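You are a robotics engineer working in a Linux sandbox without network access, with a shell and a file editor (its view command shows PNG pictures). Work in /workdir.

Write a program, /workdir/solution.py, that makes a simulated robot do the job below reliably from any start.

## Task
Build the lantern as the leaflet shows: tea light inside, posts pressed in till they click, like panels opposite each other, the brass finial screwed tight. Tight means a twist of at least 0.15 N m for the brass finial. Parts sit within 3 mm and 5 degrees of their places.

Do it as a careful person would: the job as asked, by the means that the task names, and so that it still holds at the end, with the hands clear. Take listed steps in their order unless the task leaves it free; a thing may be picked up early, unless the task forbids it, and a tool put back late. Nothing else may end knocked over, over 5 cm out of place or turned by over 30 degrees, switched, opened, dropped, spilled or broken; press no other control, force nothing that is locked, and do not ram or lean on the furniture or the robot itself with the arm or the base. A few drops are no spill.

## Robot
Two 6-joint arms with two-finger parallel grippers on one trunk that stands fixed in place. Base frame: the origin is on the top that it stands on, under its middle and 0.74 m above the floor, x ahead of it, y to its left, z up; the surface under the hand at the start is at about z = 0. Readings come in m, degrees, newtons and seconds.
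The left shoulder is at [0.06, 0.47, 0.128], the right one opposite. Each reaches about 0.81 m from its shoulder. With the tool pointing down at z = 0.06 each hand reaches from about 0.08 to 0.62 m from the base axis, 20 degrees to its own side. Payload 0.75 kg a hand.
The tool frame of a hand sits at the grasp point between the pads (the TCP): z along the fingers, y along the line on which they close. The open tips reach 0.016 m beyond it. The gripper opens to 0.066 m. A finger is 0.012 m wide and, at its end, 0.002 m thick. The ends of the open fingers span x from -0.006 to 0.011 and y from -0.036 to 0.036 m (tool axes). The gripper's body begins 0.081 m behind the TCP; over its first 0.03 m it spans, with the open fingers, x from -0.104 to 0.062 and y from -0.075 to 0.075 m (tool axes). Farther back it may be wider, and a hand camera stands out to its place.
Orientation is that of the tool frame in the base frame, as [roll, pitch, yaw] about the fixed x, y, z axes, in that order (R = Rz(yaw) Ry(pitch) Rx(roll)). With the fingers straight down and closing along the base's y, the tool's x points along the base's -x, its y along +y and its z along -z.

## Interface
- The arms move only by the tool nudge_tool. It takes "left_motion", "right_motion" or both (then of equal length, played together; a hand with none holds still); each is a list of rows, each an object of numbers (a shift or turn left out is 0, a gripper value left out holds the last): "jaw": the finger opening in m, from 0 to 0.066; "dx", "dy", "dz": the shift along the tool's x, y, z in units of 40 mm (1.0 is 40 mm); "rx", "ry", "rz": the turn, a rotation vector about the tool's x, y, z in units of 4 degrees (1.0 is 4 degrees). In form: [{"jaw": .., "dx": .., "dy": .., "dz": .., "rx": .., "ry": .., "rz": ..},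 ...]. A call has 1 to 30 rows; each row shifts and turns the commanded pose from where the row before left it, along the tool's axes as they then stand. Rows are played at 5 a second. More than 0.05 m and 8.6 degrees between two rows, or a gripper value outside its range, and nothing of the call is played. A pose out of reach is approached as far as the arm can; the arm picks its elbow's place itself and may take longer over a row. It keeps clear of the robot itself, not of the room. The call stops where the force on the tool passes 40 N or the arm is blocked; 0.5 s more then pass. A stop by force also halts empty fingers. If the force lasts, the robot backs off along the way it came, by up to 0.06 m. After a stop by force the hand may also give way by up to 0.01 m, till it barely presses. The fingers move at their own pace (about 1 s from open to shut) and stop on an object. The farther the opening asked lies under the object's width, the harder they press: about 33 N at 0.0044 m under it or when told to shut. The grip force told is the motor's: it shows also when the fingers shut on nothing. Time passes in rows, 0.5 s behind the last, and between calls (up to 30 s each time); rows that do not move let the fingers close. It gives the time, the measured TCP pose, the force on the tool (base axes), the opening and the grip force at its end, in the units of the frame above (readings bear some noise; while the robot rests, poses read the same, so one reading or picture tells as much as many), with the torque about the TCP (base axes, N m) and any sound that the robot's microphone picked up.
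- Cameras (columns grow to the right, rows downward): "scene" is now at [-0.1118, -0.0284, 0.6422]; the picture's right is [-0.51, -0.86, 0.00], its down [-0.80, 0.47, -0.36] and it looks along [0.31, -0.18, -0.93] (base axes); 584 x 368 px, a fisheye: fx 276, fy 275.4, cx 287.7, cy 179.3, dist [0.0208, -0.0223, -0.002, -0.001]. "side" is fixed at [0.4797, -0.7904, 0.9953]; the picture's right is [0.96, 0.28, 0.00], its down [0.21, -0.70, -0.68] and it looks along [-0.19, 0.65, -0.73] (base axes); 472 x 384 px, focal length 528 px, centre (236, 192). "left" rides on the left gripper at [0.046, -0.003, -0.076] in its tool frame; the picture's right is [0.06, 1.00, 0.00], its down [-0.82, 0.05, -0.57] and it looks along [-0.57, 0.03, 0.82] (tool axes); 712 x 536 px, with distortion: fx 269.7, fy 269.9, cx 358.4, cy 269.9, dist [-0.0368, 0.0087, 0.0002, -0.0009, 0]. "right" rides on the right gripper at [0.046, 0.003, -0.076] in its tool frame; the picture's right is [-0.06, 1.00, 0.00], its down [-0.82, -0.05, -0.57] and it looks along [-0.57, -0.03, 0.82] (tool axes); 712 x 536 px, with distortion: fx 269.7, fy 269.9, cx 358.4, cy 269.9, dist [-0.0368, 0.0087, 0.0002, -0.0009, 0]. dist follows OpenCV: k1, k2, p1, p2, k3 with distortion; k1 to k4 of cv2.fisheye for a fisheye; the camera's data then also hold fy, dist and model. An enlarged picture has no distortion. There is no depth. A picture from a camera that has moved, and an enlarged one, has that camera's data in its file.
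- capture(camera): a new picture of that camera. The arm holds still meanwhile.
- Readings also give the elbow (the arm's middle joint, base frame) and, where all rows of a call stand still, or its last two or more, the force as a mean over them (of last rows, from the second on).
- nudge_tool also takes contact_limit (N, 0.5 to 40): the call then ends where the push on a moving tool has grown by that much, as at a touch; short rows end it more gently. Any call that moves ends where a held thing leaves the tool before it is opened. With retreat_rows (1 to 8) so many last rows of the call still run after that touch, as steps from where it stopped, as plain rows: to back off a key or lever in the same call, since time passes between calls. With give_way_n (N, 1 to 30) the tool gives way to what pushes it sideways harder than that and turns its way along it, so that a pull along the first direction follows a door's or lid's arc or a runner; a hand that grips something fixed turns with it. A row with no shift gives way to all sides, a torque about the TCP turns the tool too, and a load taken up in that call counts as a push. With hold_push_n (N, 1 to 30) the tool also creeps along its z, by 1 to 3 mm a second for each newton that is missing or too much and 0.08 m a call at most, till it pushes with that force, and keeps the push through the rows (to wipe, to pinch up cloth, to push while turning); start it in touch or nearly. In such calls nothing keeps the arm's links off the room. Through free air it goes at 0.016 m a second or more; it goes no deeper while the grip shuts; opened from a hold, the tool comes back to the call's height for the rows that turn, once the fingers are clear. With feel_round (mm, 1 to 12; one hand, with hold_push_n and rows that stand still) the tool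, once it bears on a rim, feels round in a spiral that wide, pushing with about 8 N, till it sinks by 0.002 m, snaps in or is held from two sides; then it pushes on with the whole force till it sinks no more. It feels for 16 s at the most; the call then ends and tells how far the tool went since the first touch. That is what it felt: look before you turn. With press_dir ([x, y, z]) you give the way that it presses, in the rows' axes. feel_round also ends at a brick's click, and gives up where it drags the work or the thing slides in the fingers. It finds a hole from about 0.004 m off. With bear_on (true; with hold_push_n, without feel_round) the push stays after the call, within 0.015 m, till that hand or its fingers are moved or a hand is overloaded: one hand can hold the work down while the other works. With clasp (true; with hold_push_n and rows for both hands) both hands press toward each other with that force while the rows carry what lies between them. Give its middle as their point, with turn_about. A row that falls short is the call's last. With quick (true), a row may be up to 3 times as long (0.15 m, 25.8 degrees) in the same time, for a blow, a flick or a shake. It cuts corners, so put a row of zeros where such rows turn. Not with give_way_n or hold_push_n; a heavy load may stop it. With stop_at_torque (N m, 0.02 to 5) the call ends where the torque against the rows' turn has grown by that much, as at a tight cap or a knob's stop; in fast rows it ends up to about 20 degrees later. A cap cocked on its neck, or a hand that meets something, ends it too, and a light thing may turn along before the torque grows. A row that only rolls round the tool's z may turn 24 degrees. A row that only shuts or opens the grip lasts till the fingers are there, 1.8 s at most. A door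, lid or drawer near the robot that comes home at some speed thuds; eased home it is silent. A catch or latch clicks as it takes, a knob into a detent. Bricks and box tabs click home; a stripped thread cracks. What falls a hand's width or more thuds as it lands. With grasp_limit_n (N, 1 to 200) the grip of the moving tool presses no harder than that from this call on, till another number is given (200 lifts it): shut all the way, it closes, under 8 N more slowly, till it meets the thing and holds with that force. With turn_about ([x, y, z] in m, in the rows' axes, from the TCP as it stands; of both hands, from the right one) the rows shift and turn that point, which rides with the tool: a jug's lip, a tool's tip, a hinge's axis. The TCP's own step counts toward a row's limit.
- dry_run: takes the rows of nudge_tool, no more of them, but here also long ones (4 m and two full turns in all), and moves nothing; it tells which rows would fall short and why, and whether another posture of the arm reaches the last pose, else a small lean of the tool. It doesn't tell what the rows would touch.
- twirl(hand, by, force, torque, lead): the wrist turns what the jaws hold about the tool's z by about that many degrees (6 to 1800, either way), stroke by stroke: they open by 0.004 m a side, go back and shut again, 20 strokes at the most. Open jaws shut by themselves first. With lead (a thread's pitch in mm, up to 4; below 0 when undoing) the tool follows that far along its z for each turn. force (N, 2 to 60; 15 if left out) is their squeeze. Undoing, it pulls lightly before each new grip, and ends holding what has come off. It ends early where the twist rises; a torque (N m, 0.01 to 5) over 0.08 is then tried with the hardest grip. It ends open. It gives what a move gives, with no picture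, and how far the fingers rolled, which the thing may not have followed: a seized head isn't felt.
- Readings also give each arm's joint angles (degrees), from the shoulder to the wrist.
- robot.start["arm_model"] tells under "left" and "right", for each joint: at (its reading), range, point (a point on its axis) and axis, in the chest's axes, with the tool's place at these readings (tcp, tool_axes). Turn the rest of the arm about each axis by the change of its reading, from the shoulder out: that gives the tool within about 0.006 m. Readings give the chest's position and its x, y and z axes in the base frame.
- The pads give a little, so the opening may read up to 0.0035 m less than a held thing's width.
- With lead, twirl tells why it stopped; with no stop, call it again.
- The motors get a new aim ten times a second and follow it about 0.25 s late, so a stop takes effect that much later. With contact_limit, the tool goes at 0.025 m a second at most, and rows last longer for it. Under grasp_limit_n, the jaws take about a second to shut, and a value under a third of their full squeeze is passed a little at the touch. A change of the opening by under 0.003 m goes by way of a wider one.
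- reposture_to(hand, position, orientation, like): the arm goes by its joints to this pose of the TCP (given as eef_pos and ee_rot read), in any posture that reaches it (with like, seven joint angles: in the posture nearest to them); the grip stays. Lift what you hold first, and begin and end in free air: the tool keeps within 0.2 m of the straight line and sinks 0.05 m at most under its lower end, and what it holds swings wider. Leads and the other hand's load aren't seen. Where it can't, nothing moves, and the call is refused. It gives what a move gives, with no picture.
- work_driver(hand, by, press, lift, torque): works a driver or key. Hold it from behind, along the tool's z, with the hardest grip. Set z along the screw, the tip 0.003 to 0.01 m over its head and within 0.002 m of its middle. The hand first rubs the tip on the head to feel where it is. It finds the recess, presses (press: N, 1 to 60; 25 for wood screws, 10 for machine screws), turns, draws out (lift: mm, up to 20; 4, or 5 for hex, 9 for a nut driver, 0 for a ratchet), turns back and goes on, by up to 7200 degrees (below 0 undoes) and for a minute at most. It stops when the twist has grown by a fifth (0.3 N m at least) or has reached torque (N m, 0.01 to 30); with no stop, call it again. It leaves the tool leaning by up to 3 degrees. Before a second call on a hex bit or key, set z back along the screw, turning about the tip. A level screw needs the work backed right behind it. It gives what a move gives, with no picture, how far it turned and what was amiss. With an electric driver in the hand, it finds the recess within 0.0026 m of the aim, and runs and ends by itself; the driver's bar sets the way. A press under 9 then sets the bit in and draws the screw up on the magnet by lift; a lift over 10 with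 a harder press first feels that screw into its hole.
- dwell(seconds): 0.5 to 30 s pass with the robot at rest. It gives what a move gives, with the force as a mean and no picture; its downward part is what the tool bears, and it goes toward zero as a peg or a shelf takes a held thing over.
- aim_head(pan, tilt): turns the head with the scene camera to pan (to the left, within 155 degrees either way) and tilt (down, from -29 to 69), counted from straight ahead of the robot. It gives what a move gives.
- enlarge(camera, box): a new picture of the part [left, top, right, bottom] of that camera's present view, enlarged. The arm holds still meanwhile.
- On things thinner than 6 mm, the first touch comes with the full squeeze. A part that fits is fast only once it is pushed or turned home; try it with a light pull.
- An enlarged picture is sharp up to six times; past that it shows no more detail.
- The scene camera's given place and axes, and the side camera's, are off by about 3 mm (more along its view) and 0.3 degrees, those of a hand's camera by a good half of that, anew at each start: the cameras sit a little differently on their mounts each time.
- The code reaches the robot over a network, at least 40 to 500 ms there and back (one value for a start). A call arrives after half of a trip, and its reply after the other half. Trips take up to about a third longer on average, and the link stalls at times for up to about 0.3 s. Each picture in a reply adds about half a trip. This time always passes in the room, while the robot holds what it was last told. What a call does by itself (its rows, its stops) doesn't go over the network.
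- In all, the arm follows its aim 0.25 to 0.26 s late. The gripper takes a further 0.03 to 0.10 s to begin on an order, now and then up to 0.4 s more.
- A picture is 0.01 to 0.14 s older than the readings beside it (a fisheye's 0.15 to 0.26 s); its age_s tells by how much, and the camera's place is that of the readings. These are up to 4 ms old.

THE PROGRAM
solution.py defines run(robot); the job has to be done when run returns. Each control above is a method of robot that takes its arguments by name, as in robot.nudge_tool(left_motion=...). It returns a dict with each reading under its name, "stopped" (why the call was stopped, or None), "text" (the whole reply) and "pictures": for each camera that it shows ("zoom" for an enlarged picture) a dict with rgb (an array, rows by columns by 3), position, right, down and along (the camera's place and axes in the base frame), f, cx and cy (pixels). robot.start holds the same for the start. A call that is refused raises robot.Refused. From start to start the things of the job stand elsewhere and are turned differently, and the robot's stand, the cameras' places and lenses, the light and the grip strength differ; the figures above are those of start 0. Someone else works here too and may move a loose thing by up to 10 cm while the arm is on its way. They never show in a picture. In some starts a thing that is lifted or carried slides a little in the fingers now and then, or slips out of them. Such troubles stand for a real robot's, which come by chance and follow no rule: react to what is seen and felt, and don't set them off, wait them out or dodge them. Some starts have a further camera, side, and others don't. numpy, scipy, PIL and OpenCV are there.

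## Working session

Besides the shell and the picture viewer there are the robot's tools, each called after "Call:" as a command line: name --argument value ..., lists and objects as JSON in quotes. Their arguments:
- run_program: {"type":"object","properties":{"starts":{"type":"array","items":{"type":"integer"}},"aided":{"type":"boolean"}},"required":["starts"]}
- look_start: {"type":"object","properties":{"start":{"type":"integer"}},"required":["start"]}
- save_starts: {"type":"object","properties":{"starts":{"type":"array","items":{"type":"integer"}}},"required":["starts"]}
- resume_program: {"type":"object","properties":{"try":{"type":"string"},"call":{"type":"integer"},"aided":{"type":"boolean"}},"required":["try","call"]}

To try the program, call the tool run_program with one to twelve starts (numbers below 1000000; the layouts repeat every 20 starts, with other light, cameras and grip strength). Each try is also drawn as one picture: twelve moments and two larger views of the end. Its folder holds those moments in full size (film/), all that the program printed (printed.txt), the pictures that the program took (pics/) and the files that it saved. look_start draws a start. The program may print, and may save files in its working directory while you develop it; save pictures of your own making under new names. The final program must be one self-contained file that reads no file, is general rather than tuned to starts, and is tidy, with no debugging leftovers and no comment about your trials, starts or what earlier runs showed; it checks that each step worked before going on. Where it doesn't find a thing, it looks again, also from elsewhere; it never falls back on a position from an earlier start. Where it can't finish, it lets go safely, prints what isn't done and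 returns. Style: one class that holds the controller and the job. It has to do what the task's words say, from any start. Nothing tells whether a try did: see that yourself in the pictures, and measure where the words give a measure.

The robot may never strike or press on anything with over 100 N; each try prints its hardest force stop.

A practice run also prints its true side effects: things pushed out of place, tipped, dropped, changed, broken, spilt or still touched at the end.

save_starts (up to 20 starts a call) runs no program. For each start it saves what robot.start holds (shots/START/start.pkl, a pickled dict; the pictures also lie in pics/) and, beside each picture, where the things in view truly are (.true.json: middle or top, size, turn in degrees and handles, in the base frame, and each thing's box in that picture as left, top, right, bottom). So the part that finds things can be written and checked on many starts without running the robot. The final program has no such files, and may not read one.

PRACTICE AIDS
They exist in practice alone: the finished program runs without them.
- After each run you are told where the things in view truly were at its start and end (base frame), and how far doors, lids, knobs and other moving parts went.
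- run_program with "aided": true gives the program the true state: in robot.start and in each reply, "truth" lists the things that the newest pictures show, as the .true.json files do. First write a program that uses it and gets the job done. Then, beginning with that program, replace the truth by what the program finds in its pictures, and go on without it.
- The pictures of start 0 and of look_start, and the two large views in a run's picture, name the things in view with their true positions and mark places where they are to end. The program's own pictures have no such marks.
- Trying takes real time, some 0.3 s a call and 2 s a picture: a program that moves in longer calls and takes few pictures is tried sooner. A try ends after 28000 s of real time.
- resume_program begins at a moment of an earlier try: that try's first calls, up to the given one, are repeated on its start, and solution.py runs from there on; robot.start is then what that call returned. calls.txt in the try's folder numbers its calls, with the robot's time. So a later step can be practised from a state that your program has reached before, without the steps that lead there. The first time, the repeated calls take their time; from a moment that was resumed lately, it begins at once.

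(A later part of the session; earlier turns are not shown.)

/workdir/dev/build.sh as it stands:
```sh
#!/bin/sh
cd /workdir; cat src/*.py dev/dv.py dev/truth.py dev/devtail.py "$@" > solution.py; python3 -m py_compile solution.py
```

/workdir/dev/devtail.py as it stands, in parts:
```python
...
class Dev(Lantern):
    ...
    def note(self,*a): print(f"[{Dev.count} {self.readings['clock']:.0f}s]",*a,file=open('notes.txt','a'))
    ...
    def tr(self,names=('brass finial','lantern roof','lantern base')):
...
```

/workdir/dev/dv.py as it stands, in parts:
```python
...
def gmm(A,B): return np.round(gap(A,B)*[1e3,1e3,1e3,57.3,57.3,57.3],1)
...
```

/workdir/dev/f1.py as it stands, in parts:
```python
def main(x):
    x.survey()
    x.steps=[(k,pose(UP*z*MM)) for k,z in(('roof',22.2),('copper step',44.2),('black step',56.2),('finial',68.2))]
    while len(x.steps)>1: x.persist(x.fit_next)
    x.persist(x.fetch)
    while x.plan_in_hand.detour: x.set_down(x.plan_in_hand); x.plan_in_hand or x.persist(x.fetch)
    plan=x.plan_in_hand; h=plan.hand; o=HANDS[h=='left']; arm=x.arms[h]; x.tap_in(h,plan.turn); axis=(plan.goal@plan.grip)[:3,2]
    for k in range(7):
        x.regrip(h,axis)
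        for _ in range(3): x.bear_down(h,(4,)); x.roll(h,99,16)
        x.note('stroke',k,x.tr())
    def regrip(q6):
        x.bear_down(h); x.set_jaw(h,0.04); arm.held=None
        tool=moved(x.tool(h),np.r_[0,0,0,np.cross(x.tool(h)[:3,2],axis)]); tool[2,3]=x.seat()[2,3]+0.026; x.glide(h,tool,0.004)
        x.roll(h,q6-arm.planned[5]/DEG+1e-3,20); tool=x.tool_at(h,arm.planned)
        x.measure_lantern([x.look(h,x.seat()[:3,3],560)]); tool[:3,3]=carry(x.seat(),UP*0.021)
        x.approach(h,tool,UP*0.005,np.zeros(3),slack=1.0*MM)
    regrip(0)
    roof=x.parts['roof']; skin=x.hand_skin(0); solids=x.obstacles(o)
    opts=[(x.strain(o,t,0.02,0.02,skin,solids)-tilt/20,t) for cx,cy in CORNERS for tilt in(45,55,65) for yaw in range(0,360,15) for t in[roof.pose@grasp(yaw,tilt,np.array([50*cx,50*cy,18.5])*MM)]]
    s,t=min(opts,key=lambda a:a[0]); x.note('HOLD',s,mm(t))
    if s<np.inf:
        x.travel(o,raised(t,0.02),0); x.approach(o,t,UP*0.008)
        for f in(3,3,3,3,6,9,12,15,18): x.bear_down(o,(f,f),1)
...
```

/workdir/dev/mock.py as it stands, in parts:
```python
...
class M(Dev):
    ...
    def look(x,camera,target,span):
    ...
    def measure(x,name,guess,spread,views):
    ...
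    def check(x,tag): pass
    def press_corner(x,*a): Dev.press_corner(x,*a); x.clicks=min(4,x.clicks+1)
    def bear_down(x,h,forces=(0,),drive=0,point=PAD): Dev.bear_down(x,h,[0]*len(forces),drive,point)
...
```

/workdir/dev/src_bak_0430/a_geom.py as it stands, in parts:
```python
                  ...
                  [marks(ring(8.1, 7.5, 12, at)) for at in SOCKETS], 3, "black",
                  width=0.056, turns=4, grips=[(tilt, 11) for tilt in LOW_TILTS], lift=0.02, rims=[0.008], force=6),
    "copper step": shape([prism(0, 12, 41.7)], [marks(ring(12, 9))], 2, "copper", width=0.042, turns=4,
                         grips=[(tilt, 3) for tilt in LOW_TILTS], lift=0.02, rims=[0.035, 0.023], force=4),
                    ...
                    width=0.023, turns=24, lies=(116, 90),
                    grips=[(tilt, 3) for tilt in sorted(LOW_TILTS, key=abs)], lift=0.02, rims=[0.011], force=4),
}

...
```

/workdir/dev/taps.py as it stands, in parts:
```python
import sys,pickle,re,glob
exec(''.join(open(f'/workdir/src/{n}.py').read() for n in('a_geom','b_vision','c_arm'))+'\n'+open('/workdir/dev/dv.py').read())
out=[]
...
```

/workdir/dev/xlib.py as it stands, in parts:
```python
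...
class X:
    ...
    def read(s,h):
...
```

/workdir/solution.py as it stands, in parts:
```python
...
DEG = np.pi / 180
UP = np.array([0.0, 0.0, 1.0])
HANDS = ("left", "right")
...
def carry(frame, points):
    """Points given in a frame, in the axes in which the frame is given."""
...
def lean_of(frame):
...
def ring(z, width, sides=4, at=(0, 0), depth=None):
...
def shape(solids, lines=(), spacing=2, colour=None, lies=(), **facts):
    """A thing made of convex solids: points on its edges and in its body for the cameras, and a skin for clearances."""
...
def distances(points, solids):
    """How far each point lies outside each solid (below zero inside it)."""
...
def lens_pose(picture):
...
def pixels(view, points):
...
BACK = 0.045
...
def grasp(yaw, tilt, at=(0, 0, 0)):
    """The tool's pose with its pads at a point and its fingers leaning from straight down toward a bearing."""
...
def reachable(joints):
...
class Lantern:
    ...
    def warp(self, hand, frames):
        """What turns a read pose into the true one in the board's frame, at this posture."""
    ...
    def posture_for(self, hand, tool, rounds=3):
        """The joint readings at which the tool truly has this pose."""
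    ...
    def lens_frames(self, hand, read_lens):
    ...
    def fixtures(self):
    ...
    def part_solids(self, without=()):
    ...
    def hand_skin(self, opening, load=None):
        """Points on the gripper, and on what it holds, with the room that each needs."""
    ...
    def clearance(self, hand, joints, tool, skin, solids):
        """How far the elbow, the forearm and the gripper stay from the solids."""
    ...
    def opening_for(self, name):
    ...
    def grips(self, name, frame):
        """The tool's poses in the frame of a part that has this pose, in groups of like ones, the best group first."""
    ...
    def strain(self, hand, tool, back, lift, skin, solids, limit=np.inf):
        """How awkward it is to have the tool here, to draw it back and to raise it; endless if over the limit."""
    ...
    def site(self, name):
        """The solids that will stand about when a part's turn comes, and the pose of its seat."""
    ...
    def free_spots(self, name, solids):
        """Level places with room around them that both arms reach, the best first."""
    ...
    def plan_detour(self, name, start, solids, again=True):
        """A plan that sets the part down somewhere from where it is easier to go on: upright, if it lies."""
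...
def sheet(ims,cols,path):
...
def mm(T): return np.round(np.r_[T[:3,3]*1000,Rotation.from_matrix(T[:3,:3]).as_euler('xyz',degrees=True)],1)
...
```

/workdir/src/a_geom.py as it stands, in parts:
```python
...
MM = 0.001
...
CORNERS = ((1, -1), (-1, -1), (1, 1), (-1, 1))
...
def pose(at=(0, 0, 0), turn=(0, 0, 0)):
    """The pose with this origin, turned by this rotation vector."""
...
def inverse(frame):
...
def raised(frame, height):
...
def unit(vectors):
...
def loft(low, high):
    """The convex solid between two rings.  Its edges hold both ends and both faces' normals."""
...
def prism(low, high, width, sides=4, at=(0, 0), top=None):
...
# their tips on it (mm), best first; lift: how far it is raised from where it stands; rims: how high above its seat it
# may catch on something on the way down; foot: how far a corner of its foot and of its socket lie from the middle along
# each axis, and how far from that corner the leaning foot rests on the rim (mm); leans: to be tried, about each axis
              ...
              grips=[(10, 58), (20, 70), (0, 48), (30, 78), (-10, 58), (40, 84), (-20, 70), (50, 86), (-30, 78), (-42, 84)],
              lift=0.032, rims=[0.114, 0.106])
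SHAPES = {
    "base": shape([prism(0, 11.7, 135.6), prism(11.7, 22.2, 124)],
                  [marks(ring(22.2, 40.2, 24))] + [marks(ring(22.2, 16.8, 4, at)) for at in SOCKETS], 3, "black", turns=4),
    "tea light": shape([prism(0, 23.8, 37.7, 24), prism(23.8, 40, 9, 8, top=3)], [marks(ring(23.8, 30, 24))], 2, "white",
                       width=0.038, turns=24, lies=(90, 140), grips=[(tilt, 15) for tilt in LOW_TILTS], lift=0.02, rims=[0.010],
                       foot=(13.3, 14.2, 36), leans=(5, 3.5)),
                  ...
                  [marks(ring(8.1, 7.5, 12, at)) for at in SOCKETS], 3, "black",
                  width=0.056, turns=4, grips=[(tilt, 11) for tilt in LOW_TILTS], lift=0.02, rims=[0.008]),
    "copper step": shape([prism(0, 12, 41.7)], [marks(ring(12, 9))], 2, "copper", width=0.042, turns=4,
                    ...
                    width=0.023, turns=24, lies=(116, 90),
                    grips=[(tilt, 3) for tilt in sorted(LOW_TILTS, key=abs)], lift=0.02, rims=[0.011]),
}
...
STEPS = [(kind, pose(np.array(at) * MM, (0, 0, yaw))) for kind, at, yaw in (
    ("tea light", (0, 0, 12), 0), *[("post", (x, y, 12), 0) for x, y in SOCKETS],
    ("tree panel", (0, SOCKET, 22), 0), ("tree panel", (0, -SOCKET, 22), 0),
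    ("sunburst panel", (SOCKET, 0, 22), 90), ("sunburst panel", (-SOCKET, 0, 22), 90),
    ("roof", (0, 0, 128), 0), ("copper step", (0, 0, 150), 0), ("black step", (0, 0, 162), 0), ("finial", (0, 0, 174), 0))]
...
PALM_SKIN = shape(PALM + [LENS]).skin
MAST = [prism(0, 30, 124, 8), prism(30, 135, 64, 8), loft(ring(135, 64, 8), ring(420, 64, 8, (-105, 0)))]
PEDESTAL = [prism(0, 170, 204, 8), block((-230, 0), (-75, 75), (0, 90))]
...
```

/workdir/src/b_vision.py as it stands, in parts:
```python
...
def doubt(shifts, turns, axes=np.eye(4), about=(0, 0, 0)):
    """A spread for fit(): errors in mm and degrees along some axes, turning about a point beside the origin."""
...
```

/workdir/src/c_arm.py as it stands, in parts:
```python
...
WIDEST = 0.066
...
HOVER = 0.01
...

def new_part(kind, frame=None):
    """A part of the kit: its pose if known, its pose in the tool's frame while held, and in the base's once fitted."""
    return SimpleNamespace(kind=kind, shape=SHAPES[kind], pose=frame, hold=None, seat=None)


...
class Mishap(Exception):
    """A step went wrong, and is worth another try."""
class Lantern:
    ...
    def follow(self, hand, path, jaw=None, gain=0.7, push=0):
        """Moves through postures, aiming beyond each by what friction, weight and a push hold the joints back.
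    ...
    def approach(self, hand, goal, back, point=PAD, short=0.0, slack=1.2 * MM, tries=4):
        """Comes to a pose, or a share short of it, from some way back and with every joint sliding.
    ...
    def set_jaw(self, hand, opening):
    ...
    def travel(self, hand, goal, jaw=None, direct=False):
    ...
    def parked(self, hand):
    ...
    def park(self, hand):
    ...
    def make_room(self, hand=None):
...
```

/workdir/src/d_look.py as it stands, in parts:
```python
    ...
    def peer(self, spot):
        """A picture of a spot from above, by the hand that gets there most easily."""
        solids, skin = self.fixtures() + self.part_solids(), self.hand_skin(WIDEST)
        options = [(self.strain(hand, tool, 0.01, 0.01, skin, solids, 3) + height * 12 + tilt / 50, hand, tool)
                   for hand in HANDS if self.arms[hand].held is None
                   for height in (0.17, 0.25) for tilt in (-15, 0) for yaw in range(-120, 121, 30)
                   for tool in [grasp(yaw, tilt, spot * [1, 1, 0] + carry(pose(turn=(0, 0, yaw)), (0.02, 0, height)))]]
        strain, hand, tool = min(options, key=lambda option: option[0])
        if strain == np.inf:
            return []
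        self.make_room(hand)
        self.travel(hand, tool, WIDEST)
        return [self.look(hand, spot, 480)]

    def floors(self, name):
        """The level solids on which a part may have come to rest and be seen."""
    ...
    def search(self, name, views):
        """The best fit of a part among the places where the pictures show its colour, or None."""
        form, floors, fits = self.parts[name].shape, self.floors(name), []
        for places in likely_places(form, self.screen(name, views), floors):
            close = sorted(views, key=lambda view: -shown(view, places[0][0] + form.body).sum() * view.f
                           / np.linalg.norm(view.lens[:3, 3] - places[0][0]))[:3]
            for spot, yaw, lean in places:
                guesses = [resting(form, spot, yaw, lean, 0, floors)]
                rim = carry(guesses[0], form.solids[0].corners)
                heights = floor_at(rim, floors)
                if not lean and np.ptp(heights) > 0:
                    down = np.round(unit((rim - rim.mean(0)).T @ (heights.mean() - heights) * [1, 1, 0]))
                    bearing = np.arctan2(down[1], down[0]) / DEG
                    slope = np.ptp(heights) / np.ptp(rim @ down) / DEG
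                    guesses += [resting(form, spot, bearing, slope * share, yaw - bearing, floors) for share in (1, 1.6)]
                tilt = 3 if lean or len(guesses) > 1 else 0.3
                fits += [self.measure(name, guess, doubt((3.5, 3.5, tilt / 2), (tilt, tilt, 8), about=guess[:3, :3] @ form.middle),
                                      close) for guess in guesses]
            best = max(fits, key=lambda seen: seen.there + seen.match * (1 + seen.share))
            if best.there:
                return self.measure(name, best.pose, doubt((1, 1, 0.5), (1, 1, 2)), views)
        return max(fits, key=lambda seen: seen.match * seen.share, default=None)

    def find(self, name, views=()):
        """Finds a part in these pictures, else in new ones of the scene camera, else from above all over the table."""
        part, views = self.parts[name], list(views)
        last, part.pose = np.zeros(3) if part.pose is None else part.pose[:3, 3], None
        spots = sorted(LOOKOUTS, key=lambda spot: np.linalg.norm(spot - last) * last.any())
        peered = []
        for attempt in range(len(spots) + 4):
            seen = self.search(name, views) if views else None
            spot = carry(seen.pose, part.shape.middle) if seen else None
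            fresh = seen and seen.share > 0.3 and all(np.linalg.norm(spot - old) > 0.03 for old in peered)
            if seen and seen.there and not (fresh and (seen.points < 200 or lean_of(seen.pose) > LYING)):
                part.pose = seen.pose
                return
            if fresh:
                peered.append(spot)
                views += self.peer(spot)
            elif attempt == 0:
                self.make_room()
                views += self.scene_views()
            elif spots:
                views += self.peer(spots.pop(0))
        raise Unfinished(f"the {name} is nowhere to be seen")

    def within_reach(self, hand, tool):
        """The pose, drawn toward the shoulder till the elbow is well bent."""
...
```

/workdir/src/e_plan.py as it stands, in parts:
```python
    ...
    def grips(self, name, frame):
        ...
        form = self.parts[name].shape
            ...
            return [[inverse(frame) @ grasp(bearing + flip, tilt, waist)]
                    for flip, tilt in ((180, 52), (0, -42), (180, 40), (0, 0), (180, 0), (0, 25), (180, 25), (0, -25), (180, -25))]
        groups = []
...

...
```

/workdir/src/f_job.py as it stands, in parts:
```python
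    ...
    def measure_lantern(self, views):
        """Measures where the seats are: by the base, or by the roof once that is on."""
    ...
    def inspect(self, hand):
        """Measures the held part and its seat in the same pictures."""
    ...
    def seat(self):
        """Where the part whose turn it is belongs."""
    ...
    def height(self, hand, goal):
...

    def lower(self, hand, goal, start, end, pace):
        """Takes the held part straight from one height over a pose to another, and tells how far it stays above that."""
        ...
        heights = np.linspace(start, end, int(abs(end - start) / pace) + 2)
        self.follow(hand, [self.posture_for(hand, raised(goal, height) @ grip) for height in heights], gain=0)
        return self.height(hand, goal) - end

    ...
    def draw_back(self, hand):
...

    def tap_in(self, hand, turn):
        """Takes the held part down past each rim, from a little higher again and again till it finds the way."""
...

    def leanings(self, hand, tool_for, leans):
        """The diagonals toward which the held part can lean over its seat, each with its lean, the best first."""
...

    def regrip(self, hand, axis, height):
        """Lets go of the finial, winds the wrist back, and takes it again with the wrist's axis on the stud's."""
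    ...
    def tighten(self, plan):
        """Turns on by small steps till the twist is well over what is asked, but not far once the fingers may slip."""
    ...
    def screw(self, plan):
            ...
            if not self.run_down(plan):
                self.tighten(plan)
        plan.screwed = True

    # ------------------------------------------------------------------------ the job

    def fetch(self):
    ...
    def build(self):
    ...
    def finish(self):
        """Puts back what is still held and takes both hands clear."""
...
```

```bash
cd /workdir; export OMP_NUM_THREADS=1; cat > dev/g1.py <<'E'
import sys,time
exec(open('/workdir/solution.py').read())
x=Lantern.__new__(Lantern); x.__dict__.update(pickle.load(open(sys.argv[1],'rb')))
name='finial'; p=x.parts[name].pose; print(mm(p),p[:3,2],lean_of(p),mm(x.stand))
solids=x.fixtures()+x.part_solids([name]); skin=x.hand_skin(x.opening_for(name))
for rank,gs in enumerate(x.grips(name,p)):
    for hand in HANDS:
        t=p@gs[0]; j=x.posture_for(hand,t)
        print(rank,hand,mm(t),np.round(j/DEG),reachable(j),round(x.clearance(hand,j,t,skin,solids)*1000,1),round(x.strain(hand,t,BACK,0.02,skin,solids),2))
t0=time.time(); pl=x.plan_detour(name,p,solids); print(pl and (pl.hand,mm(pl.goal),pl.strain,pl.option),time.time()-t0)
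print([np.round(s*1000) for s in x.free_spots(name,solids+x.site(name)[0][2:])])
E
python3 dev/g1.py runs/033_start416/ck_12.pkl
```

```text
[-124.6  -37.8   16.7 -179.5   63.2  -12.8] [-0.87  0.21 -0.45] 116.83379088109847 [-209.1  -56.4    0.     0.     0.     0.1]
0 left [-139.6  -34.3   18.8  180.    52.   166.6] [-109.   45.   88.   58.   68. -130.] True -31.9 inf
0 right [-139.6  -34.3   18.8  180.    52.   166.6] [104.  63.  52. -45.  95. 123.] True -32.9 inf
1 left [-139.8  -34.2   18.5  180.   -42.   -13.4] [-106.   41.   88.   49.   62.   58.] True -25.6 inf
1 right [-139.8  -34.2   18.5  180.   -42.   -13.4] [102.  59.  56. -38.  89. -59.] True -55.5 inf
2 left [-138.1  -34.6   20.   180.    40.   166.6] [-105.   41.   88.   47.   61. -119.] True -26.0 inf
2 right [-138.1  -34.6   20.   180.    40.   166.6] [101.  57.  57. -36.  87. 120.] True -59.8 inf
3 left [-134.2  -35.5   21.5  180.     0.   -13.4] [-88.  38.  81.   0.  60. 104.] True -26.1 inf
3 right [-134.2  -35.5   21.5  180.     0.   -13.4] [ 87.  45.  69.  -0.  67. -83.] True -26.1 inf
4 left [-132.3  -36.    21.5  180.     0.   166.6] [-87.  39.  81.   0.  60. -76.] True -7.9 inf
4 right [-132.3  -36.    21.5  180.     0.   166.6] [87. 45. 69. -0. 67. 97.] True -7.9 inf
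5 left [-130.4  -36.4   21.1  180.    25.   -13.4] [-78.  46.  72. -23.  74. 123.] True -13.2 inf
5 right [-130.4  -36.4   21.1  180.    25.   -13.4] [  77.   46.   73.   27.   66. -106.] True -13.2 inf
6 left [-136.1  -35.1   21.1  180.    25.   166.6] [ -99.   38.   86.   30.   57. -103.] True -36.2 inf
6 right [-136.1  -35.1   21.1  180.    25.   166.6] [ 97.  51.  62. -24.  78. 114.] True -44.0 inf
7 left [-137.8  -34.7   20.2  180.   -25.   -13.4] [-99.  38.  86.  30.  57.  76.] True -37.4 inf
7 right [-137.8  -34.7   20.2  180.   -25.   -13.4] [ 97.  52.  62. -24.  78. -66.] True -45.9 inf
8 left [-128.7  -36.9   20.2  180.   -25.   166.6] [-77.  46.  72. -23.  74. -57.] True -2.0 inf
8 right [-128.7  -36.9   20.2  180.   -25.   166.6] [77. 46. 73. 27. 66. 74.] True -2.0 inf
None 1.0405387878417969
[array([-180., -220.,    0.]), array([-180.,  100.,    0.]), array([140., -60.,   9.]), array([-140., -160.,    0.]), array([140.,  -0.,   9.]), array([-200.,  160.,    0.])]
```

```bash
cd /workdir; export OMP_NUM_THREADS=1; cat > dev/g2.py <<'E'
import sys,time
exec(open('/workdir/solution.py').read())
x=Lantern.__new__(Lantern); x.__dict__.update(pickle.load(open(sys.argv[1],'rb')))
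name='finial'; p=x.parts[name].pose
solids=x.fixtures()+x.part_solids([name]); skin=x.hand_skin(x.opening_for(name))
waist=carry(p,UP*0.010); print(waist); waist[2]=max(waist[2],0.0125)
b=np.arctan2(p[1,2],p[0,2])/DEG
for skew in (0,13,-13):
  for flip in (0,180):
    for tilt in (-52,-42,-35,-25,-18,-10,0,10,18,25,35,42,52):
        t=grasp(b+flip+skew,tilt,waist); hand='left'; j=x.posture_for(hand,t)
        pts=carry(t,skin[0]); d=distances(pts,solids)-skin[1][:,None]; i,k=np.unravel_index(d.argmin(),d.shape)
        if d.min()>-0.012: print(skew,flip,tilt,round(d.min()*1000,1),'pt',np.round(skin[0][i]*1000),'solid',k,np.round(solids[k].corners.mean(0)*1000),round(x.strain(hand,t,BACK,0.02,skin,solids),2))
E
python3 dev/g2.py runs/033_start416/ck_12.pkl; ls shots/16/pics
```

```text
[-0.13 -0.04  0.01]
0 0 35 -0.3 pt [-6. 25. 11.] solid 11 [-209.  -56.   15.] inf
0 0 42 -4.8 pt [ 61.  -9. -70.] solid 19 [-0.  1. 26.] inf
0 0 52 -10.1 pt [ 61.  -9. -90.] solid 19 [-0.  1. 26.] inf
0 180 -42 -8.5 pt [-104.   28.  -92.] solid 18 [-0.  1. 15.] inf
0 180 -35 -1.8 pt [  8. -22.  14.] solid 11 [-209.  -56.   15.] inf
0 180 -25 -2.0 pt [  9. -25.  11.] solid 11 [-209.  -56.   15.] inf
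0 180 -18 -2.4 pt [ 12. -29.   1.] solid 11 [-209.  -56.   15.] inf
0 180 -10 -3.9 pt [ 12. -29.   1.] solid 11 [-209.  -56.   15.] inf
0 180 0 -7.9 pt [ 61.  -9. -90.] solid 12 [-209.  -56.   82.] inf
13 0 25 -8.7 pt [-104.   28.  -92.] solid 13 [-262.  -57.  277.] inf
13 0 35 2.4 pt [ 8. 20. 14.] solid 0 [ -0.  -0. -25.] 1.32
13 0 42 -4.8 pt [ 61.  -9. -70.] solid 19 [-0.  1. 26.] inf
13 0 52 -10.1 pt [ 61.  -9. -90.] solid 19 [-0.  1. 26.] inf
13 180 -35 -11.5 pt [-98.  28. -92.] solid 40 [-0.  1. 33.] inf
13 180 -25 3.2 pt [  8. -22.  14.] solid 11 [-209.  -56.   15.] 1.36
13 180 -18 3.2 pt [  9. -25.  11.] solid 11 [-209.  -56.   15.] 1.31
13 180 -10 -6.2 pt [ 61.  -9. -70.] solid 12 [-209.  -56.   82.] inf
-13 0 18 -11.6 pt [-104.   28.  -98.] solid 13 [-262.  -57.  277.] inf
-13 0 25 -8.4 pt [-104.   28.  -92.] solid 13 [-262.  -57.  277.] inf
-13 0 35 -5.0 pt [-6. 25. 11.] solid 11 [-209.  -56.   15.] inf
-13 0 42 -4.7 pt [-6. 25. 11.] solid 11 [-209.  -56.   15.] inf
-13 0 52 -8.2 pt [ 61.   9. -70.] solid 42 [ -43. -106.   15.] inf
-13 180 -42 -5.8 pt [  8. -22.  14.] solid 11 [-209.  -56.   15.] inf
-13 180 -35 -6.2 pt [  9. -25.  11.] solid 11 [-209.  -56.   15.] inf
-13 180 -25 -6.7 pt [ 12. -29.   1.] solid 11 [-209.  -56.   15.] inf
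-13 180 -18 -8.0 pt [ 12. -29.   1.] solid 11 [-209.  -56.   15.] inf
-13 180 -10 -9.3 pt [ 12. -29.   1.] solid 11 [-209.  -56.   15.] inf
-13 180 0 -10.8 pt [ 12. -29.   1.] solid 11 [-209.  -56.   15.] inf
000_left.json
000_left.png
000_left.true.json
000_right.json
000_right.png
000_right.true.json
000_scene.json
000_scene.png
000_scene.true.json
000_side.json
000_side.png
000_side.true.json
```

View /workdir/runs/033_start416/search_024_finial.png

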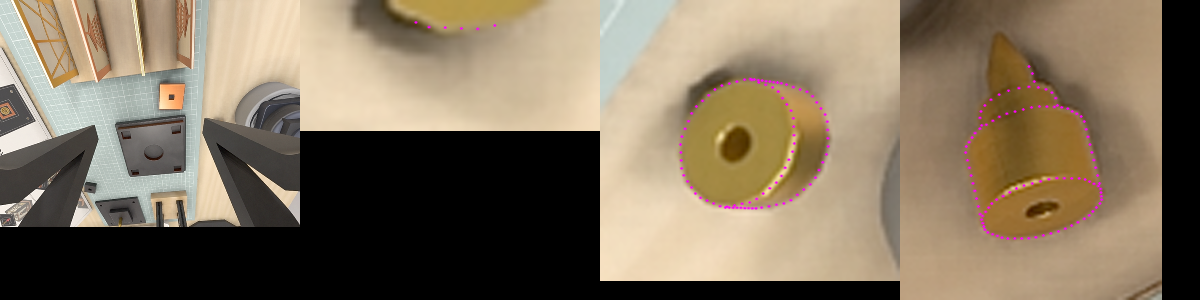

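```bash
cd /workdir; export OMP_NUM_THREADS=1; ls runs/033_start416/pics | head -40 | tr '\n' ' '; cat dev/dv.py; python3 -c "
import json,glob
for f in sorted(glob.glob('/workdir/runs/033_start416/pics/*.json'))[:16]: d=json.load(open(f)); print(f[-16:],{k:v for k,v in d.items() if k in('position','f','cx','cy','camera','of')})"
```

```text
000_left.json 000_left.png 000_right.json 000_right.png 000_scene.json 000_scene.png 000_side.json 000_side.png 005_scene.json 005_scene.png 006_zoom.json 006_zoom.png 007_zoom.json 007_zoom.png 008_zoom.json 008_zoom.png 009_zoom.json 009_zoom.png 012_zoom.json 012_zoom.png 015_zoom.json 015_zoom.png 018_zoom.json 018_zoom.png 022_zoom.json 022_zoom.png 025_zoom.json 025_zoom.png 028_zoom.json 028_zoom.png 033_zoom.json 033_zoom.png 034_zoom.json 034_zoom.png 039_zoom.json 039_zoom.png 049_zoom.json 049_zoom.png 050_zoom.json 050_zoom.png def draw(view,items,scale=1.0,crop=None):
    im=(255*(view.rgb/255)**0.7).astype(np.uint8); pts=[]
    for form,frame in items:
        eye=view.lens[:3,3]; le=carry(inverse(frame),eye)
        fc=np.einsum("nkj,nj->nk",form.faces,unit(le-form.points)); cr=(form.faces[:,0]*form.faces[:,1]).sum(1)
        k=(fc.max(1)>0)&((fc.min(1)<0)|(cr<0.6)|(cr>0.9999)); P=carry(frame,form.points)
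        k&=in_sight(form.points,le,form.solids)&in_sight(P,eye,view.screens)&within(view,pixels(view,P)); pts.append(pixels(view,P[k]))
    pts=np.concatenate(pts); lo=np.zeros(2,int)
    if crop and len(pts):
        lo=np.maximum(pts.min(0)-20,0).astype(int); hi=(pts.max(0)+20).astype(int); im=im[lo[1]:hi[1],lo[0]:hi[0]]; scale=crop/max(im.shape[:2])
    elif crop: scale=crop/max(im.shape[:2])
    im=cv2.resize(im,None,fx=scale,fy=scale,interpolation=cv2.INTER_CUBIC)
    for u in (pts-lo+0.5)*scale-0.5: cv2.circle(im,(int(u[0]*16),int(u[1]*16)),12,(255,0,255),-1,cv2.LINE_AA,4)
    if crop: im=np.pad(im[:crop,:crop],((0,max(0,crop-im.shape[0])),(0,max(0,crop-im.shape[1])),(0,0)))
    return im
def sheet(ims,cols,path):
    H=max(i.shape[0] for i in ims); W=max(i.shape[1] for i in ims)
    ims=[np.pad(i,((0,H-i.shape[0]),(0,W-i.shape[1]),(0,0))) for i in ims]; ims+=[ims[0]*0]*(-len(ims)%cols)
    cv2.imwrite(path,np.vstack([np.hstack(ims[i:i+cols]) for i in range(0,len(ims),cols)])[...,::-1])
def mm(T): return np.round(np.r_[T[:3,3]*1000,Rotation.from_matrix(T[:3,:3]).as_euler('xyz',degrees=True)],1)
def gmm(A,B): return np.round(gap(A,B)*[1e3,1e3,1e3,57.3,57.3,57.3],1)
np.set_printoptions(precision=2,suppress=True,linewidth=220)
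cs/000_left.json {'position': [0.2841, 0.3029, 0.3283], 'f': 269.7, 'cx': 358.4, 'cy': 269.9}
s/000_right.json {'position': [0.2398, -0.0258, 0.3395], 'f': 269.7, 'cx': 358.4, 'cy': 269.9}
s/000_scene.json {'position': [-0.0992, -0.0017, 0.646], 'f': 276.0, 'cx': 287.7, 'cy': 179.3}
cs/000_side.json {'position': [-0.1997, -0.2959, 0.7749], 'f': 503.6, 'cx': 236.0, 'cy': 192.0}
s/005_scene.json {'position': [-0.0956, 0.0001, 0.6492], 'f': 276.0, 'cx': 287.7, 'cy': 179.3}
cs/006_zoom.json {'position': [-0.0956, 0.0001, 0.6492], 'f': 474.9, 'cx': 291.0, 'cy': 292.5}
cs/007_zoom.json {'position': [-0.0956, 0.0001, 0.6492], 'f': 452.7, 'cx': 347.6, 'cy': 238.5}
cs/008_zoom.json {'position': [-0.0956, 0.0001, 0.6492], 'f': 729.2, 'cx': 569.0, 'cy': 223.0}
cs/009_zoom.json {'position': [-0.0956, 0.0001, 0.6492], 'f': 787.5, 'cx': 140.7, 'cy': 219.5}
cs/012_zoom.json {'position': [0.2071, 0.2518, 0.3036], 'f': 384.6, 'cx': 355.3, 'cy': 370.3}
cs/015_zoom.json {'position': [0.2727, 0.2282, 0.3008], 'f': 384.6, 'cx': 355.3, 'cy': 370.3}
cs/018_zoom.json {'position': [0.2689, 0.2459, 0.2461], 'f': 384.6, 'cx': 355.3, 'cy': 370.3}
cs/022_zoom.json {'position': [0.202, -0.141, 0.3048], 'f': 384.6, 'cx': 355.3, 'cy': 370.3}
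cs/025_zoom.json {'position': [0.2759, -0.121, 0.2998], 'f': 384.6, 'cx': 355.3, 'cy': 370.3}
cs/028_zoom.json {'position': [0.2735, -0.1371, 0.2434], 'f': 384.6, 'cx': 355.3, 'cy': 370.3}
cs/033_zoom.json {'position': [0.0772, 0.0114, 0.2571], 'f': 384.4, 'cx': 361.1, 'cy': 403.0}
```

```bash
cd /workdir; export OMP_NUM_THREADS=1; cat > dev/g3.py <<'E'
import sys,json
exec(open('/workdir/solution.py').read())
x=Lantern.__new__(Lantern); x.__dict__.update(pickle.load(open('runs/033_start416/ck_12.pkl','rb')))
ims=[]
for n,h in (('033','left'),('033','right'),('022','right'),('012','left')):
    d=json.load(open(f'runs/033_start416/pics/{n}_zoom.json')); rgb=cv2.imread(f'runs/033_start416/pics/{n}_zoom.png')[...,::-1]
    read=lens_pose(d); v=SimpleNamespace(rgb=rgb,f=d['f'],centre=np.array([d['cx'],d['cy']])-0.5,lens=x.warp(h,x.lens_frames(h,read))@read)
    im=cv2.resize((255*(rgb/255)**0.6).astype(np.uint8),None,fx=2,fy=2,interpolation=cv2.INTER_CUBIC)
    for z,w,c in ((0,124,(255,0,255)),(30,124,(255,0,0)),(0,100,(0,255,0)),(30,64,(0,0,255))):
        for u in pixels(v,carry(x.stand,ring(z,w,48))): cv2.circle(im,tuple(int(a) for a in u*2+0.5),2,c,-1)
    c=(pixels(v,carry(x.stand,[[0.02,0,0.01]]))[0]*2).astype(int); a=np.clip(c-250,0,np.array(im.shape[1::-1])-500); ims.append(im[a[1]:a[1]+500,a[0]:a[0]+500])
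sheet(ims,2,'out/mast.png')
E
python3 dev/g3.py
```

```text
(no output)
```

View /workdir/out/mast.png

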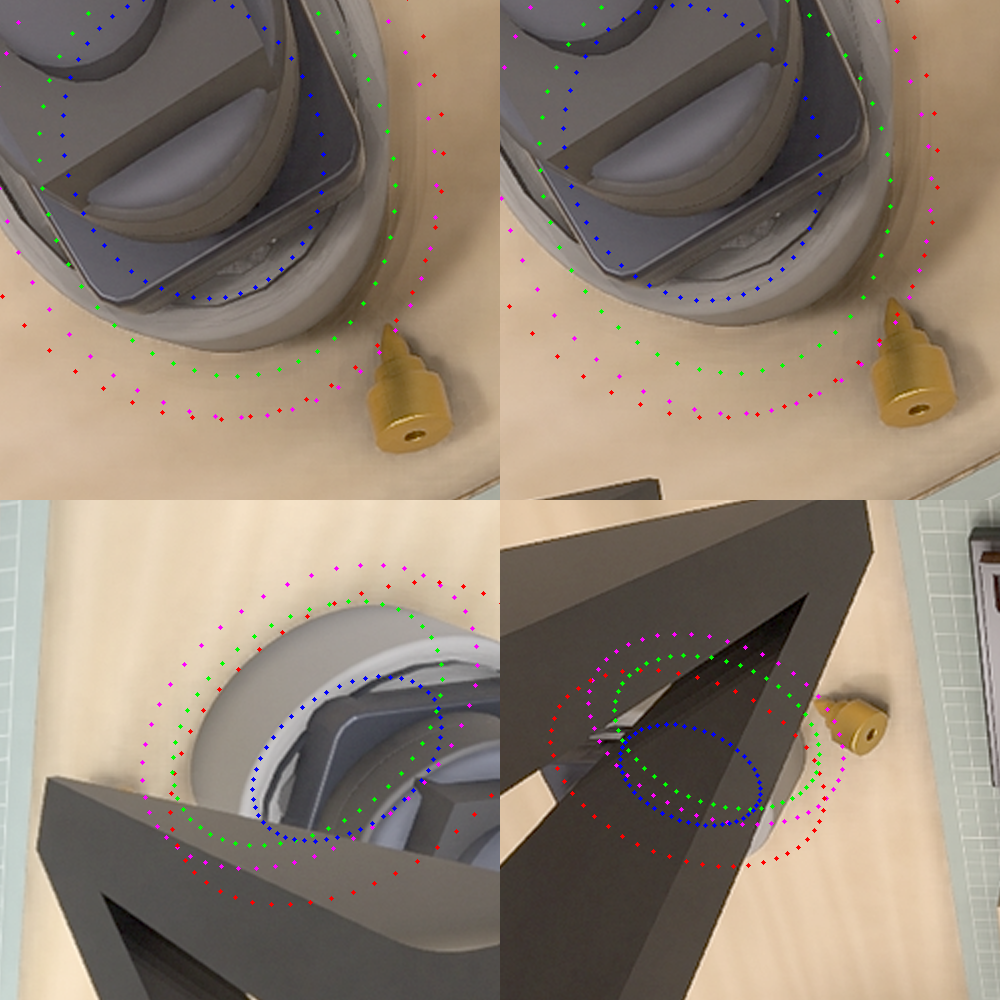

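```bash
cd /workdir; export OMP_NUM_THREADS=1; sed -i "s/for z,w,c in .*/for z,w,c in ((0,92,(255,0,255)),(50,92,(255,0,0)),(75,92,(0,255,0)),(135,64,(0,0,255))):/; s/(('033','left'),('033','right'),('022','right'),('012','left'))/(('033','left'),('022','right'),('034','left'),('028','right'))/; s/\[\[0.02,0,0.01\]\]/[[0.0,0,0.05]]/; s/fx=2,fy=2/fx=1.5,fy=1.5/; s/u\*2+/u*1.5+/; s/\[0\]\*2)/[0]*1.5)/" dev/g3.py; python3 dev/g3.py
```

```text
(no output)
```

View /workdir/out/mast.png

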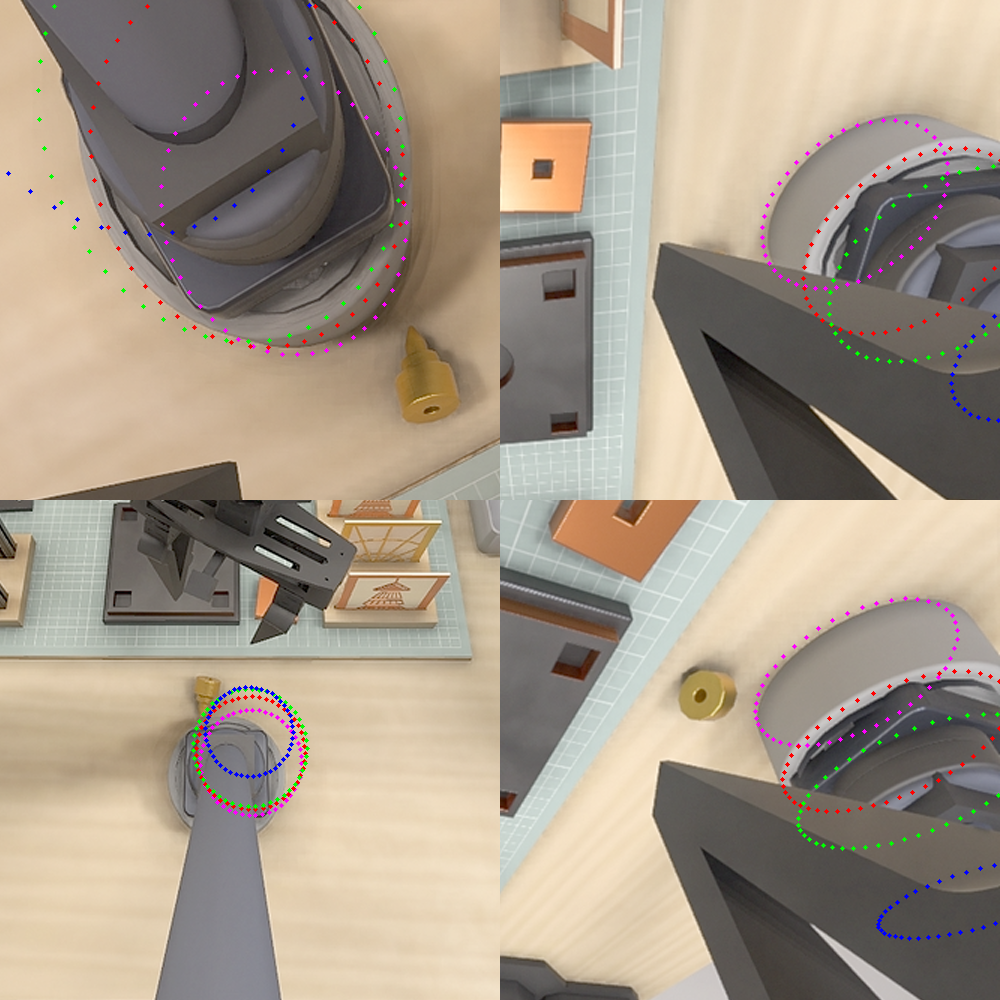

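```bash
cd /workdir; cp -r src dev/src_bak_0545; python3 - <<'E'
import re
def sub(f,a,b,n=1):
    s=open(f).read(); assert s.count(a)>=1,(f,a); assert n==0 or s.count(a)==n,(f,a,s.count(a)); open(f,'w').write(s.replace(a,b))
A,C,D,E,F=[f'src/{n}.py' for n in('a_geom','c_arm','d_look','e_plan','f_job')]
sub(A,'MAST = [prism(0, 30, 124, 8), prism(30, 135, 64, 8), loft(','MAST = [prism(0, 52, 98, 12), prism(52, 80, 84, 8), prism(80, 135, 64, 8), loft(')
sub(E,'''                    for flip, tilt in ((180, 52), (0, -42), (180, 40), (0, 0), (180, 0), (0, 25), (180, 25), (0, -25), (180, -25))]''',
'''                    for flip, tilt in ((180, 52), (0, -42), (180, 40), (0, 0), (180, 0), (0, 25), (180, 25), (0, -25), (180, -25),
                                       (180, -12), (0, 35), (180, -35))]''')
sub(C,'''    """A part of the kit: its pose if known, its pose in the tool's frame while held, and in the base's once fitted."""
    return SimpleNamespace(kind=kind, shape=SHAPES[kind], pose=frame, hold=None, seat=None)''',
'''    """A part of the kit: its place in a holder if it has one, its pose if known, its pose in the tool's frame while
    it is held, and in the base's once it is fitted."""
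    return SimpleNamespace(kind=kind, shape=SHAPES[kind], home=home, pose=home, hold=None, seat=None)''')
sub(C,'def new_part(kind, frame=None):','def new_part(kind, home=None):')
sub(D,'''        form, floors, fits = self.parts[name].shape, self.floors(name), []
''','''        form, home, floors, fits = self.parts[name].shape, self.parts[name].home, self.floors(name), []
        if home is not None:
            seen = self.measure(name, home, doubt((1.5, 1.5, 0.3), (2, 2, 2)), views)
            if seen.there or form.colour is None:
                return seen
''')
sub(D,'''        """The best fit of a part among the places where the pictures show its colour, or None."""''','''        """The best fit of a part in its holder or where the pictures show its colour, or None."""''')
sub(F,'''    def lower(self, hand, goal, start, end, pace):''','''    def lower(self, hand, goal, start, end, pace, gain=0):''')
sub(F,'''for height in heights], gain=0)
        return self.height(hand, goal) - end''','''for height in heights], gain=gain)
        return self.height(hand, goal) - end''')
a=open(F).read(); i=a.index('    def tap_in('); j=a.index('    def leanings(')
a=a[:i]+'''    def astray(self, hand, goal):
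        return np.linalg.norm((self.tool(hand) @ self.parts[self.arms[hand].held].hold - goal)[:2, 3])

    def tap_in(self, hand, turn):
        """Takes the held part down past each rim, from a little higher again and again till it finds the way."""
        part = self.parts[self.arms[hand].held]
        self.travel(hand, raised(self.seat() @ turn, part.shape.rims[0] + HOVER) @ inverse(part.hold))
        self.inspect(hand)
        for rim, probe in zip(part.shape.rims, part.shape.probes):
            for attempt in range(12):
                if attempt % 3 == 2:
                    self.lower(hand, self.seat() @ turn, rim, rim + 0.005, 0.004)
                    self.inspect(hand)
                stray = min(attempt / 2, 5) * MM * np.multiply(part.shape.stray, (np.cos(2.4 * attempt), np.sin(2.4 * attempt)))
                aim = self.seat() @ turn @ pose((*stray, 0))
                self.approach(hand, raised(aim, rim) @ inverse(part.hold), UP * 0.006, part.hold[:3, 3], 0.3, 1.0 * MM)
                aimed = gmm(self.seat() @ turn, self.tool(hand) @ part.hold)
                if self.astray(hand, aim) > 0.003:
                    continue
                short = self.lower(hand, aim, rim + 0.0005, rim - probe, 0.0018)
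                self.note('TRY', part.kind, rim, aimed, gmm(self.seat() @ turn, self.tool(hand) @ part.hold), self.readings[hand + "_wrist_force"], 'IN' if short < probe / 2 else 'blocked')
                if short < probe / 2:
                    break
            else:
                raise Mishap(f"the {part.kind} doesn't go in")
        if part.kind != "finial":
            self.slide_down(hand, aim, rim - probe)

    def slide_down(self, hand, goal, height):
        """Lowers the held part to a pose stage by stage, and makes up after each for what the arm has strayed."""
        heights = [*np.linspace(height, 0.008, int(height / 0.02) + 1), -0.001]
        for start, end in zip(heights, heights[1:]):
            short = self.lower(hand, goal, start, end, 0.004, 0.5 * (end > 0))
            self.note('down', round(end * 1000), gmm(goal, self.tool(hand) @ self.parts[self.arms[hand].held].hold), self.readings[hand + "_wrist_force"])
            if short > 0.008 or self.astray(hand, goal) > 0.004:
                raise Mishap(f"the {self.arms[hand].held} jams")

'''+a[j:]
i=a.index('    def press_corner('); j=a.index('    def regrip(')
a=a[:i]+'''    def lean_on(self, hand, most=24):
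        """Bears on the lantern harder step by step till all posts have clicked, and eases off in the same way.

        Each step starts from where the arm has got to, so that no sideways push builds up.
        """
        forces = []
        for force in np.linspace(0, most, 7)[1:]:
            if self.clicks < len(CORNERS) or force < 0.6 * most:
                self.bear_down(hand, (force - most / 12, force), 1)
                forces.append(force)
                self.note(' load', force, self.clicks)
        for force in [*forces[-2::-1], 0]:
            self.bear_down(hand, (force + most / 12, force))
            self.note(' ease', force, self.clicks)

    def press_roof(self, spot, opening, most):
        """Sets the fingertips on the roof's plate, on both sides of a spot, and bears on it."""
        roof, skin, solids = self.parts["roof"], self.hand_skin(opening), self.fixtures() + self.part_solids()
        options = [(self.strain(hand, roof.pose @ grip, 0.01, 0.03, skin, solids) + tilt / 10 + 0.5 * self.parked(hand), hand, grip)
                   for hand in HANDS for tilt in (0, 6, 12) for yaw in range(0, 360, 90)
                   for grip in [grasp(yaw, tilt, np.r_[spot, 18.1 + 0.1 * tilt] * MM)]]
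        strain, hand, grip = min(options, key=lambda option: option[0])
        self.note('ROOF', spot, hand, mm(roof.pose @ grip), round(strain, 1), self.clicks)
        if strain == np.inf:
            return
        self.make_room(hand)
        self.travel(hand, raised(roof.pose @ grip, 0.025), opening)
        self.measure_lantern([self.look(hand, roof.pose[:3, 3], 560)])
        arm, tool = self.arms[hand], raised(roof.pose @ grip, 0.002)
        self.approach(hand, tool, UP * 0.006, slack=2 * MM)
        lever = np.linalg.norm((tool[:3, 3] - carry(self.stand, arm.shoulder))[:2])
        self.follow(hand, [arm.planned + np.eye(6)[1] * sink / lever for sink in (0.002, 0.004, 0.0055, 0.007)], gain=0)
        self.note(' touch', self.clicks)
        self.lean_on(hand, most)
        self.follow(hand, [arm.planned - np.eye(6)[1] * rise / lever for rise in (0.001, 0.002, 0.004, 0.008, 0.014)], gain=0)
        self.note(' lifted', self.clicks)

'''+a[i:j].replace('''        self.make_room()
        for hand in HANDS:
            self.set_jaw(hand, 0)
        for lap, depth in enumerate((0.007, 0.007, 0.010, 0.010, 0.014, 0.014)):
            for corner in CORNERS:
                if lap == 0 or self.clicks < len(CORNERS):
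''','''        for _ in range(3):
            if self.clicks < len(CORNERS):
                self.press_roof((0, 0), WIDEST, 24)
        for depth in (0.007, 0.007):
            for corner in CORNERS:
                if self.clicks < len(CORNERS):
''').replace('''        self.make_room(hand)
        self.travel(hand, raised(roof.pose @ grip, 0.014))''','''        self.make_room(hand)
        self.empty_jaw(hand, 0)
        self.travel(hand, raised(roof.pose @ grip, 0.014))''')+'''    def empty_jaw(self, hand, opening):
        """Sets the fingers' opening, well clear of the lantern."""
        if abs(self.readings[hand + "_width"] - opening) > 0.003:
            self.park(hand)
            self.set_jaw(hand, opening)

'''+a[j:]
a=a.replace('''        self.make_room(hand)
        self.travel(hand, raised(roof.pose @ grip, 0.025), opening)''','''        self.make_room(hand)
        self.empty_jaw(hand, opening)
        self.travel(hand, raised(roof.pose @ grip, 0.025))''')
a=a.replace('''                self.tighten(plan)
        plan.screwed = True
''','''                self.tighten(plan)
        plan.screwed = True
        self.note('SCREWED', self.clicks)
        self.lean_on(plan.hand)
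''')
open(F,'w').write(a)
sub(A,"lift=0.032, rims=[0.114, 0.106])","lift=0.032, rims=[0.114, 0.106], probes=[0.004, 0.009], stray=(0.7, 0.25))")
sub(A,"lift=0.02, rims=[0.008]),","lift=0.02, rims=[0.008],\n                  probes=[0.007], stray=(0.4, 0.4)),")
sub(A,"lift=0.02, rims=[0.011]),","lift=0.02, rims=[0.011],\n                    probes=[0.004], stray=(0.25, 0.25)),")
sub(A,"# may catch on something on the way down; foot:","# may catch on something on the way down; probes: how far it is taken past each to feel whether it is caught; stray: by\n# how much (mm) the search for its way in widens along each axis; foot:")
E
cat > dev/main.py <<'E'
def loosen(x,hand,axis):
    """grip the finial and wiggle radially"""
    x.make_room(hand); x.empty_jaw(hand,0.05)
    x.travel(hand,raised(x.grip_pose,0.015),0.05)
    x.regrip(hand,axis,0.022)
    t=x.tool(hand); rad=unit((t[:3,3]-carry(x.stand,x.arms[hand].shoulder))*[1,1,0])
    for amp in (0.002,0.003,0.004):
        if x.clicks:
            x.follow(hand,[x.posture_for(hand,pose(rad*a*amp-UP*0.002)@t) for a in (0.5,1,1,0,-1,-1,-0.3,0.3,0)],gain=0)
    x.note('LOOSENED',x.clicks)
def main(x):
    x.seat=lambda: x.parts["base"].pose @ (x.steps or STEPS[-1:])[0][1]
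    screw=x.screw
    def spy(plan):
        x.fplan=plan; screw(plan)
    x.screw=spy
    x.check=lambda tag: x.note('checkpoint',tag)
    x.build(); x.note('END',x.clicks,len(x.steps),dict(x.setbacks),x.tr())
    if x.steps: return
    plan=x.fplan; hand=plan.hand; x.grip_pose=plan.goal@plan.grip; axis=x.grip_pose[:3,2]; t0=x.readings['clock']; k=0
    x.parts['finial'].hold=inverse(plan.grip)
    while x.readings['clock']-t0<480:
        loosen(x,hand,axis); kind='ABCAB'[k%5]; k+=1
        x.note('VARIANT',kind,x.clicks)
        if kind=='A': x.lean_on(hand)
        x.bear_down(hand); x.set_jaw(hand,0.05); x.note('opened',x.clicks); x.draw_back(hand)
        if kind=='B': x.press_roof((0,0),WIDEST,24)
        if kind=='C':
            for spot in ((0,-40),(0,40)): x.press_roof(spot,0,15)
        x.note('RESULT',kind,x.clicks)
        if x.clicks<4: x.press_roof((0,0),WIDEST,24); x.note('RESULT2',x.clicks)
    x.finish(); x.note('END2',x.clicks)
E
export OMP_NUM_THREADS=1; sh dev/build.sh dev/main.py; python3 dev/g1.py runs/033_start416/ck_12.pkl | tail -16; (timeout 550 python3 dev/mock.py 16 | tail -5; grep -c . /tmp/mock/16/notes.txt; grep "CRASH\|MISHAP\|END\|ROOF\|RESULT" -A0 /tmp/mock/16/notes.txt | head -20; tail -12 /tmp/mock/16/notes.txt | cut -c1-150)
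```

```text
5 left [-130.4  -36.4   21.1  180.    25.   -13.4] [-78.  46.  72. -23.  74. 123.] True -13.2 inf
5 right [-130.4  -36.4   21.1  180.    25.   -13.4] [  77.   46.   73.   27.   66. -106.] True -13.2 inf
6 left [-136.1  -35.1   21.1  180.    25.   166.6] [ -99.   38.   86.   30.   57. -103.] True -36.2 inf
6 right [-136.1  -35.1   21.1  180.    25.   166.6] [ 97.  51.  62. -24.  78. 114.] True -44.0 inf
7 left [-137.8  -34.7   20.2  180.   -25.   -13.4] [-99.  38.  86.  30.  57.  76.] True -37.4 inf
7 right [-137.8  -34.7   20.2  180.   -25.   -13.4] [ 97.  52.  62. -24.  78. -66.] True -45.9 inf
8 left [-128.7  -36.9   20.2  180.   -25.   166.6] [-77.  46.  72. -23.  74. -57.] True 3.9 0.12
8 right [-128.7  -36.9   20.2  180.   -25.   166.6] [77. 46. 73. 27. 66. 74.] True 3.9 0.19
9 left [-130.5  -36.4   21.1  180.   -12.   166.6] [-82.  41.  77. -12.  66. -65.] True 1.8 1.68
9 right [-130.5  -36.4   21.1  180.   -12.   166.6] [82. 45. 71. 13. 65. 86.] True 1.8 1.73
10 left [-129.   -36.8   20.4  180.    35.   -13.4] [-74.  50.  68. -30.  81. 127.] True 2.4 0.5
10 right [-129.   -36.8   20.4  180.    35.   -13.4] [  73.   48.   73.   38.   69. -115.] True 2.4 0.49
11 left [-127.4  -37.2   19.3  180.   -35.   166.6] [-74.  50.  68. -30.  81. -53.] True -1.3 inf
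11 right [-127.4  -37.2   19.3  180.   -35.   166.6] [73. 48. 73. 38. 69. 65.] True -1.3 inf
('right', array([-176.9, -194.6,   16.8,  180. ,   63.2,   60. ]), np.float64(3.088745464150269), ('finial', 'right', 9)) 7.065661668777466
[array([-180., -200.,    0.]), array([-200.,  100.,    0.]), array([140., -60.,   9.]), array([-200., -260.,    0.]), array([140.,  -0.,   9.]), array([-140.,   40.,    0.])]
327
[399 399s] ROOF (0, 0) left [  0.   -1.  163.1 180.    0.   90. ] 1.2 0
--
[417 417s] ROOF (0, 0) left [  0.   -1.  163.1 180.    0.   90. ] 1.2 0
--
[433 433s] ROOF (0, 0) left [  0.   -1.  163.1 180.    0.   90. ] 1.2 0
--
[464 464s] END 4 0 {'shifts': 1, 'slips': np.int64(0)} 
[471 471s] near [-0. -0.  0.] [ 0. -0.  0.]
[472 472s] ready [-0. -0.  0.  0. -0.  0.]
[473 473s] grip [-0. -0.  0.  0. -0.  0.] 0.0
[477 477s] near [-0. -0.  0.] [ 0. -0.  0.]
[478 478s] ready [-0.  0.  0.  0. -0.  0.]
[479 479s] grip [-0.  0.  0.  0. -0.  0.] 0.0
[483 483s] near [-0. -0.  0.] [0. 0. 0.]
[484 484s] ready [-0. -0. -0. -0. -0.  0.]
[485 485s] grip [-0. -0. -0. -0. -0.  0.] 0.0
[489 489s] near [-0. -0.  0.] [0. 0. 0.]
[490 490s] ready [ 0. -0. -0.  0.  0.  0.]
[491 491s] grip [ 0. -0. -0.  0.  0.  0.] 0.0Traceback (most recent call last):
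  File "/workdir/dev/mock.py", line 57, in <module>
    X=M(Rob()); main(X); print(s,'calls',Dev.count,'left',len(X.steps),'real',round(time.time()-Dev.t0),dict(X.setbacks))
                ~~~~^^^
  File "<string>", line 1998, in main
  File "<string>", line 1980, in loosen
  File "<string>", line 1695, in regrip
Mishap: the finial is not where it was
```

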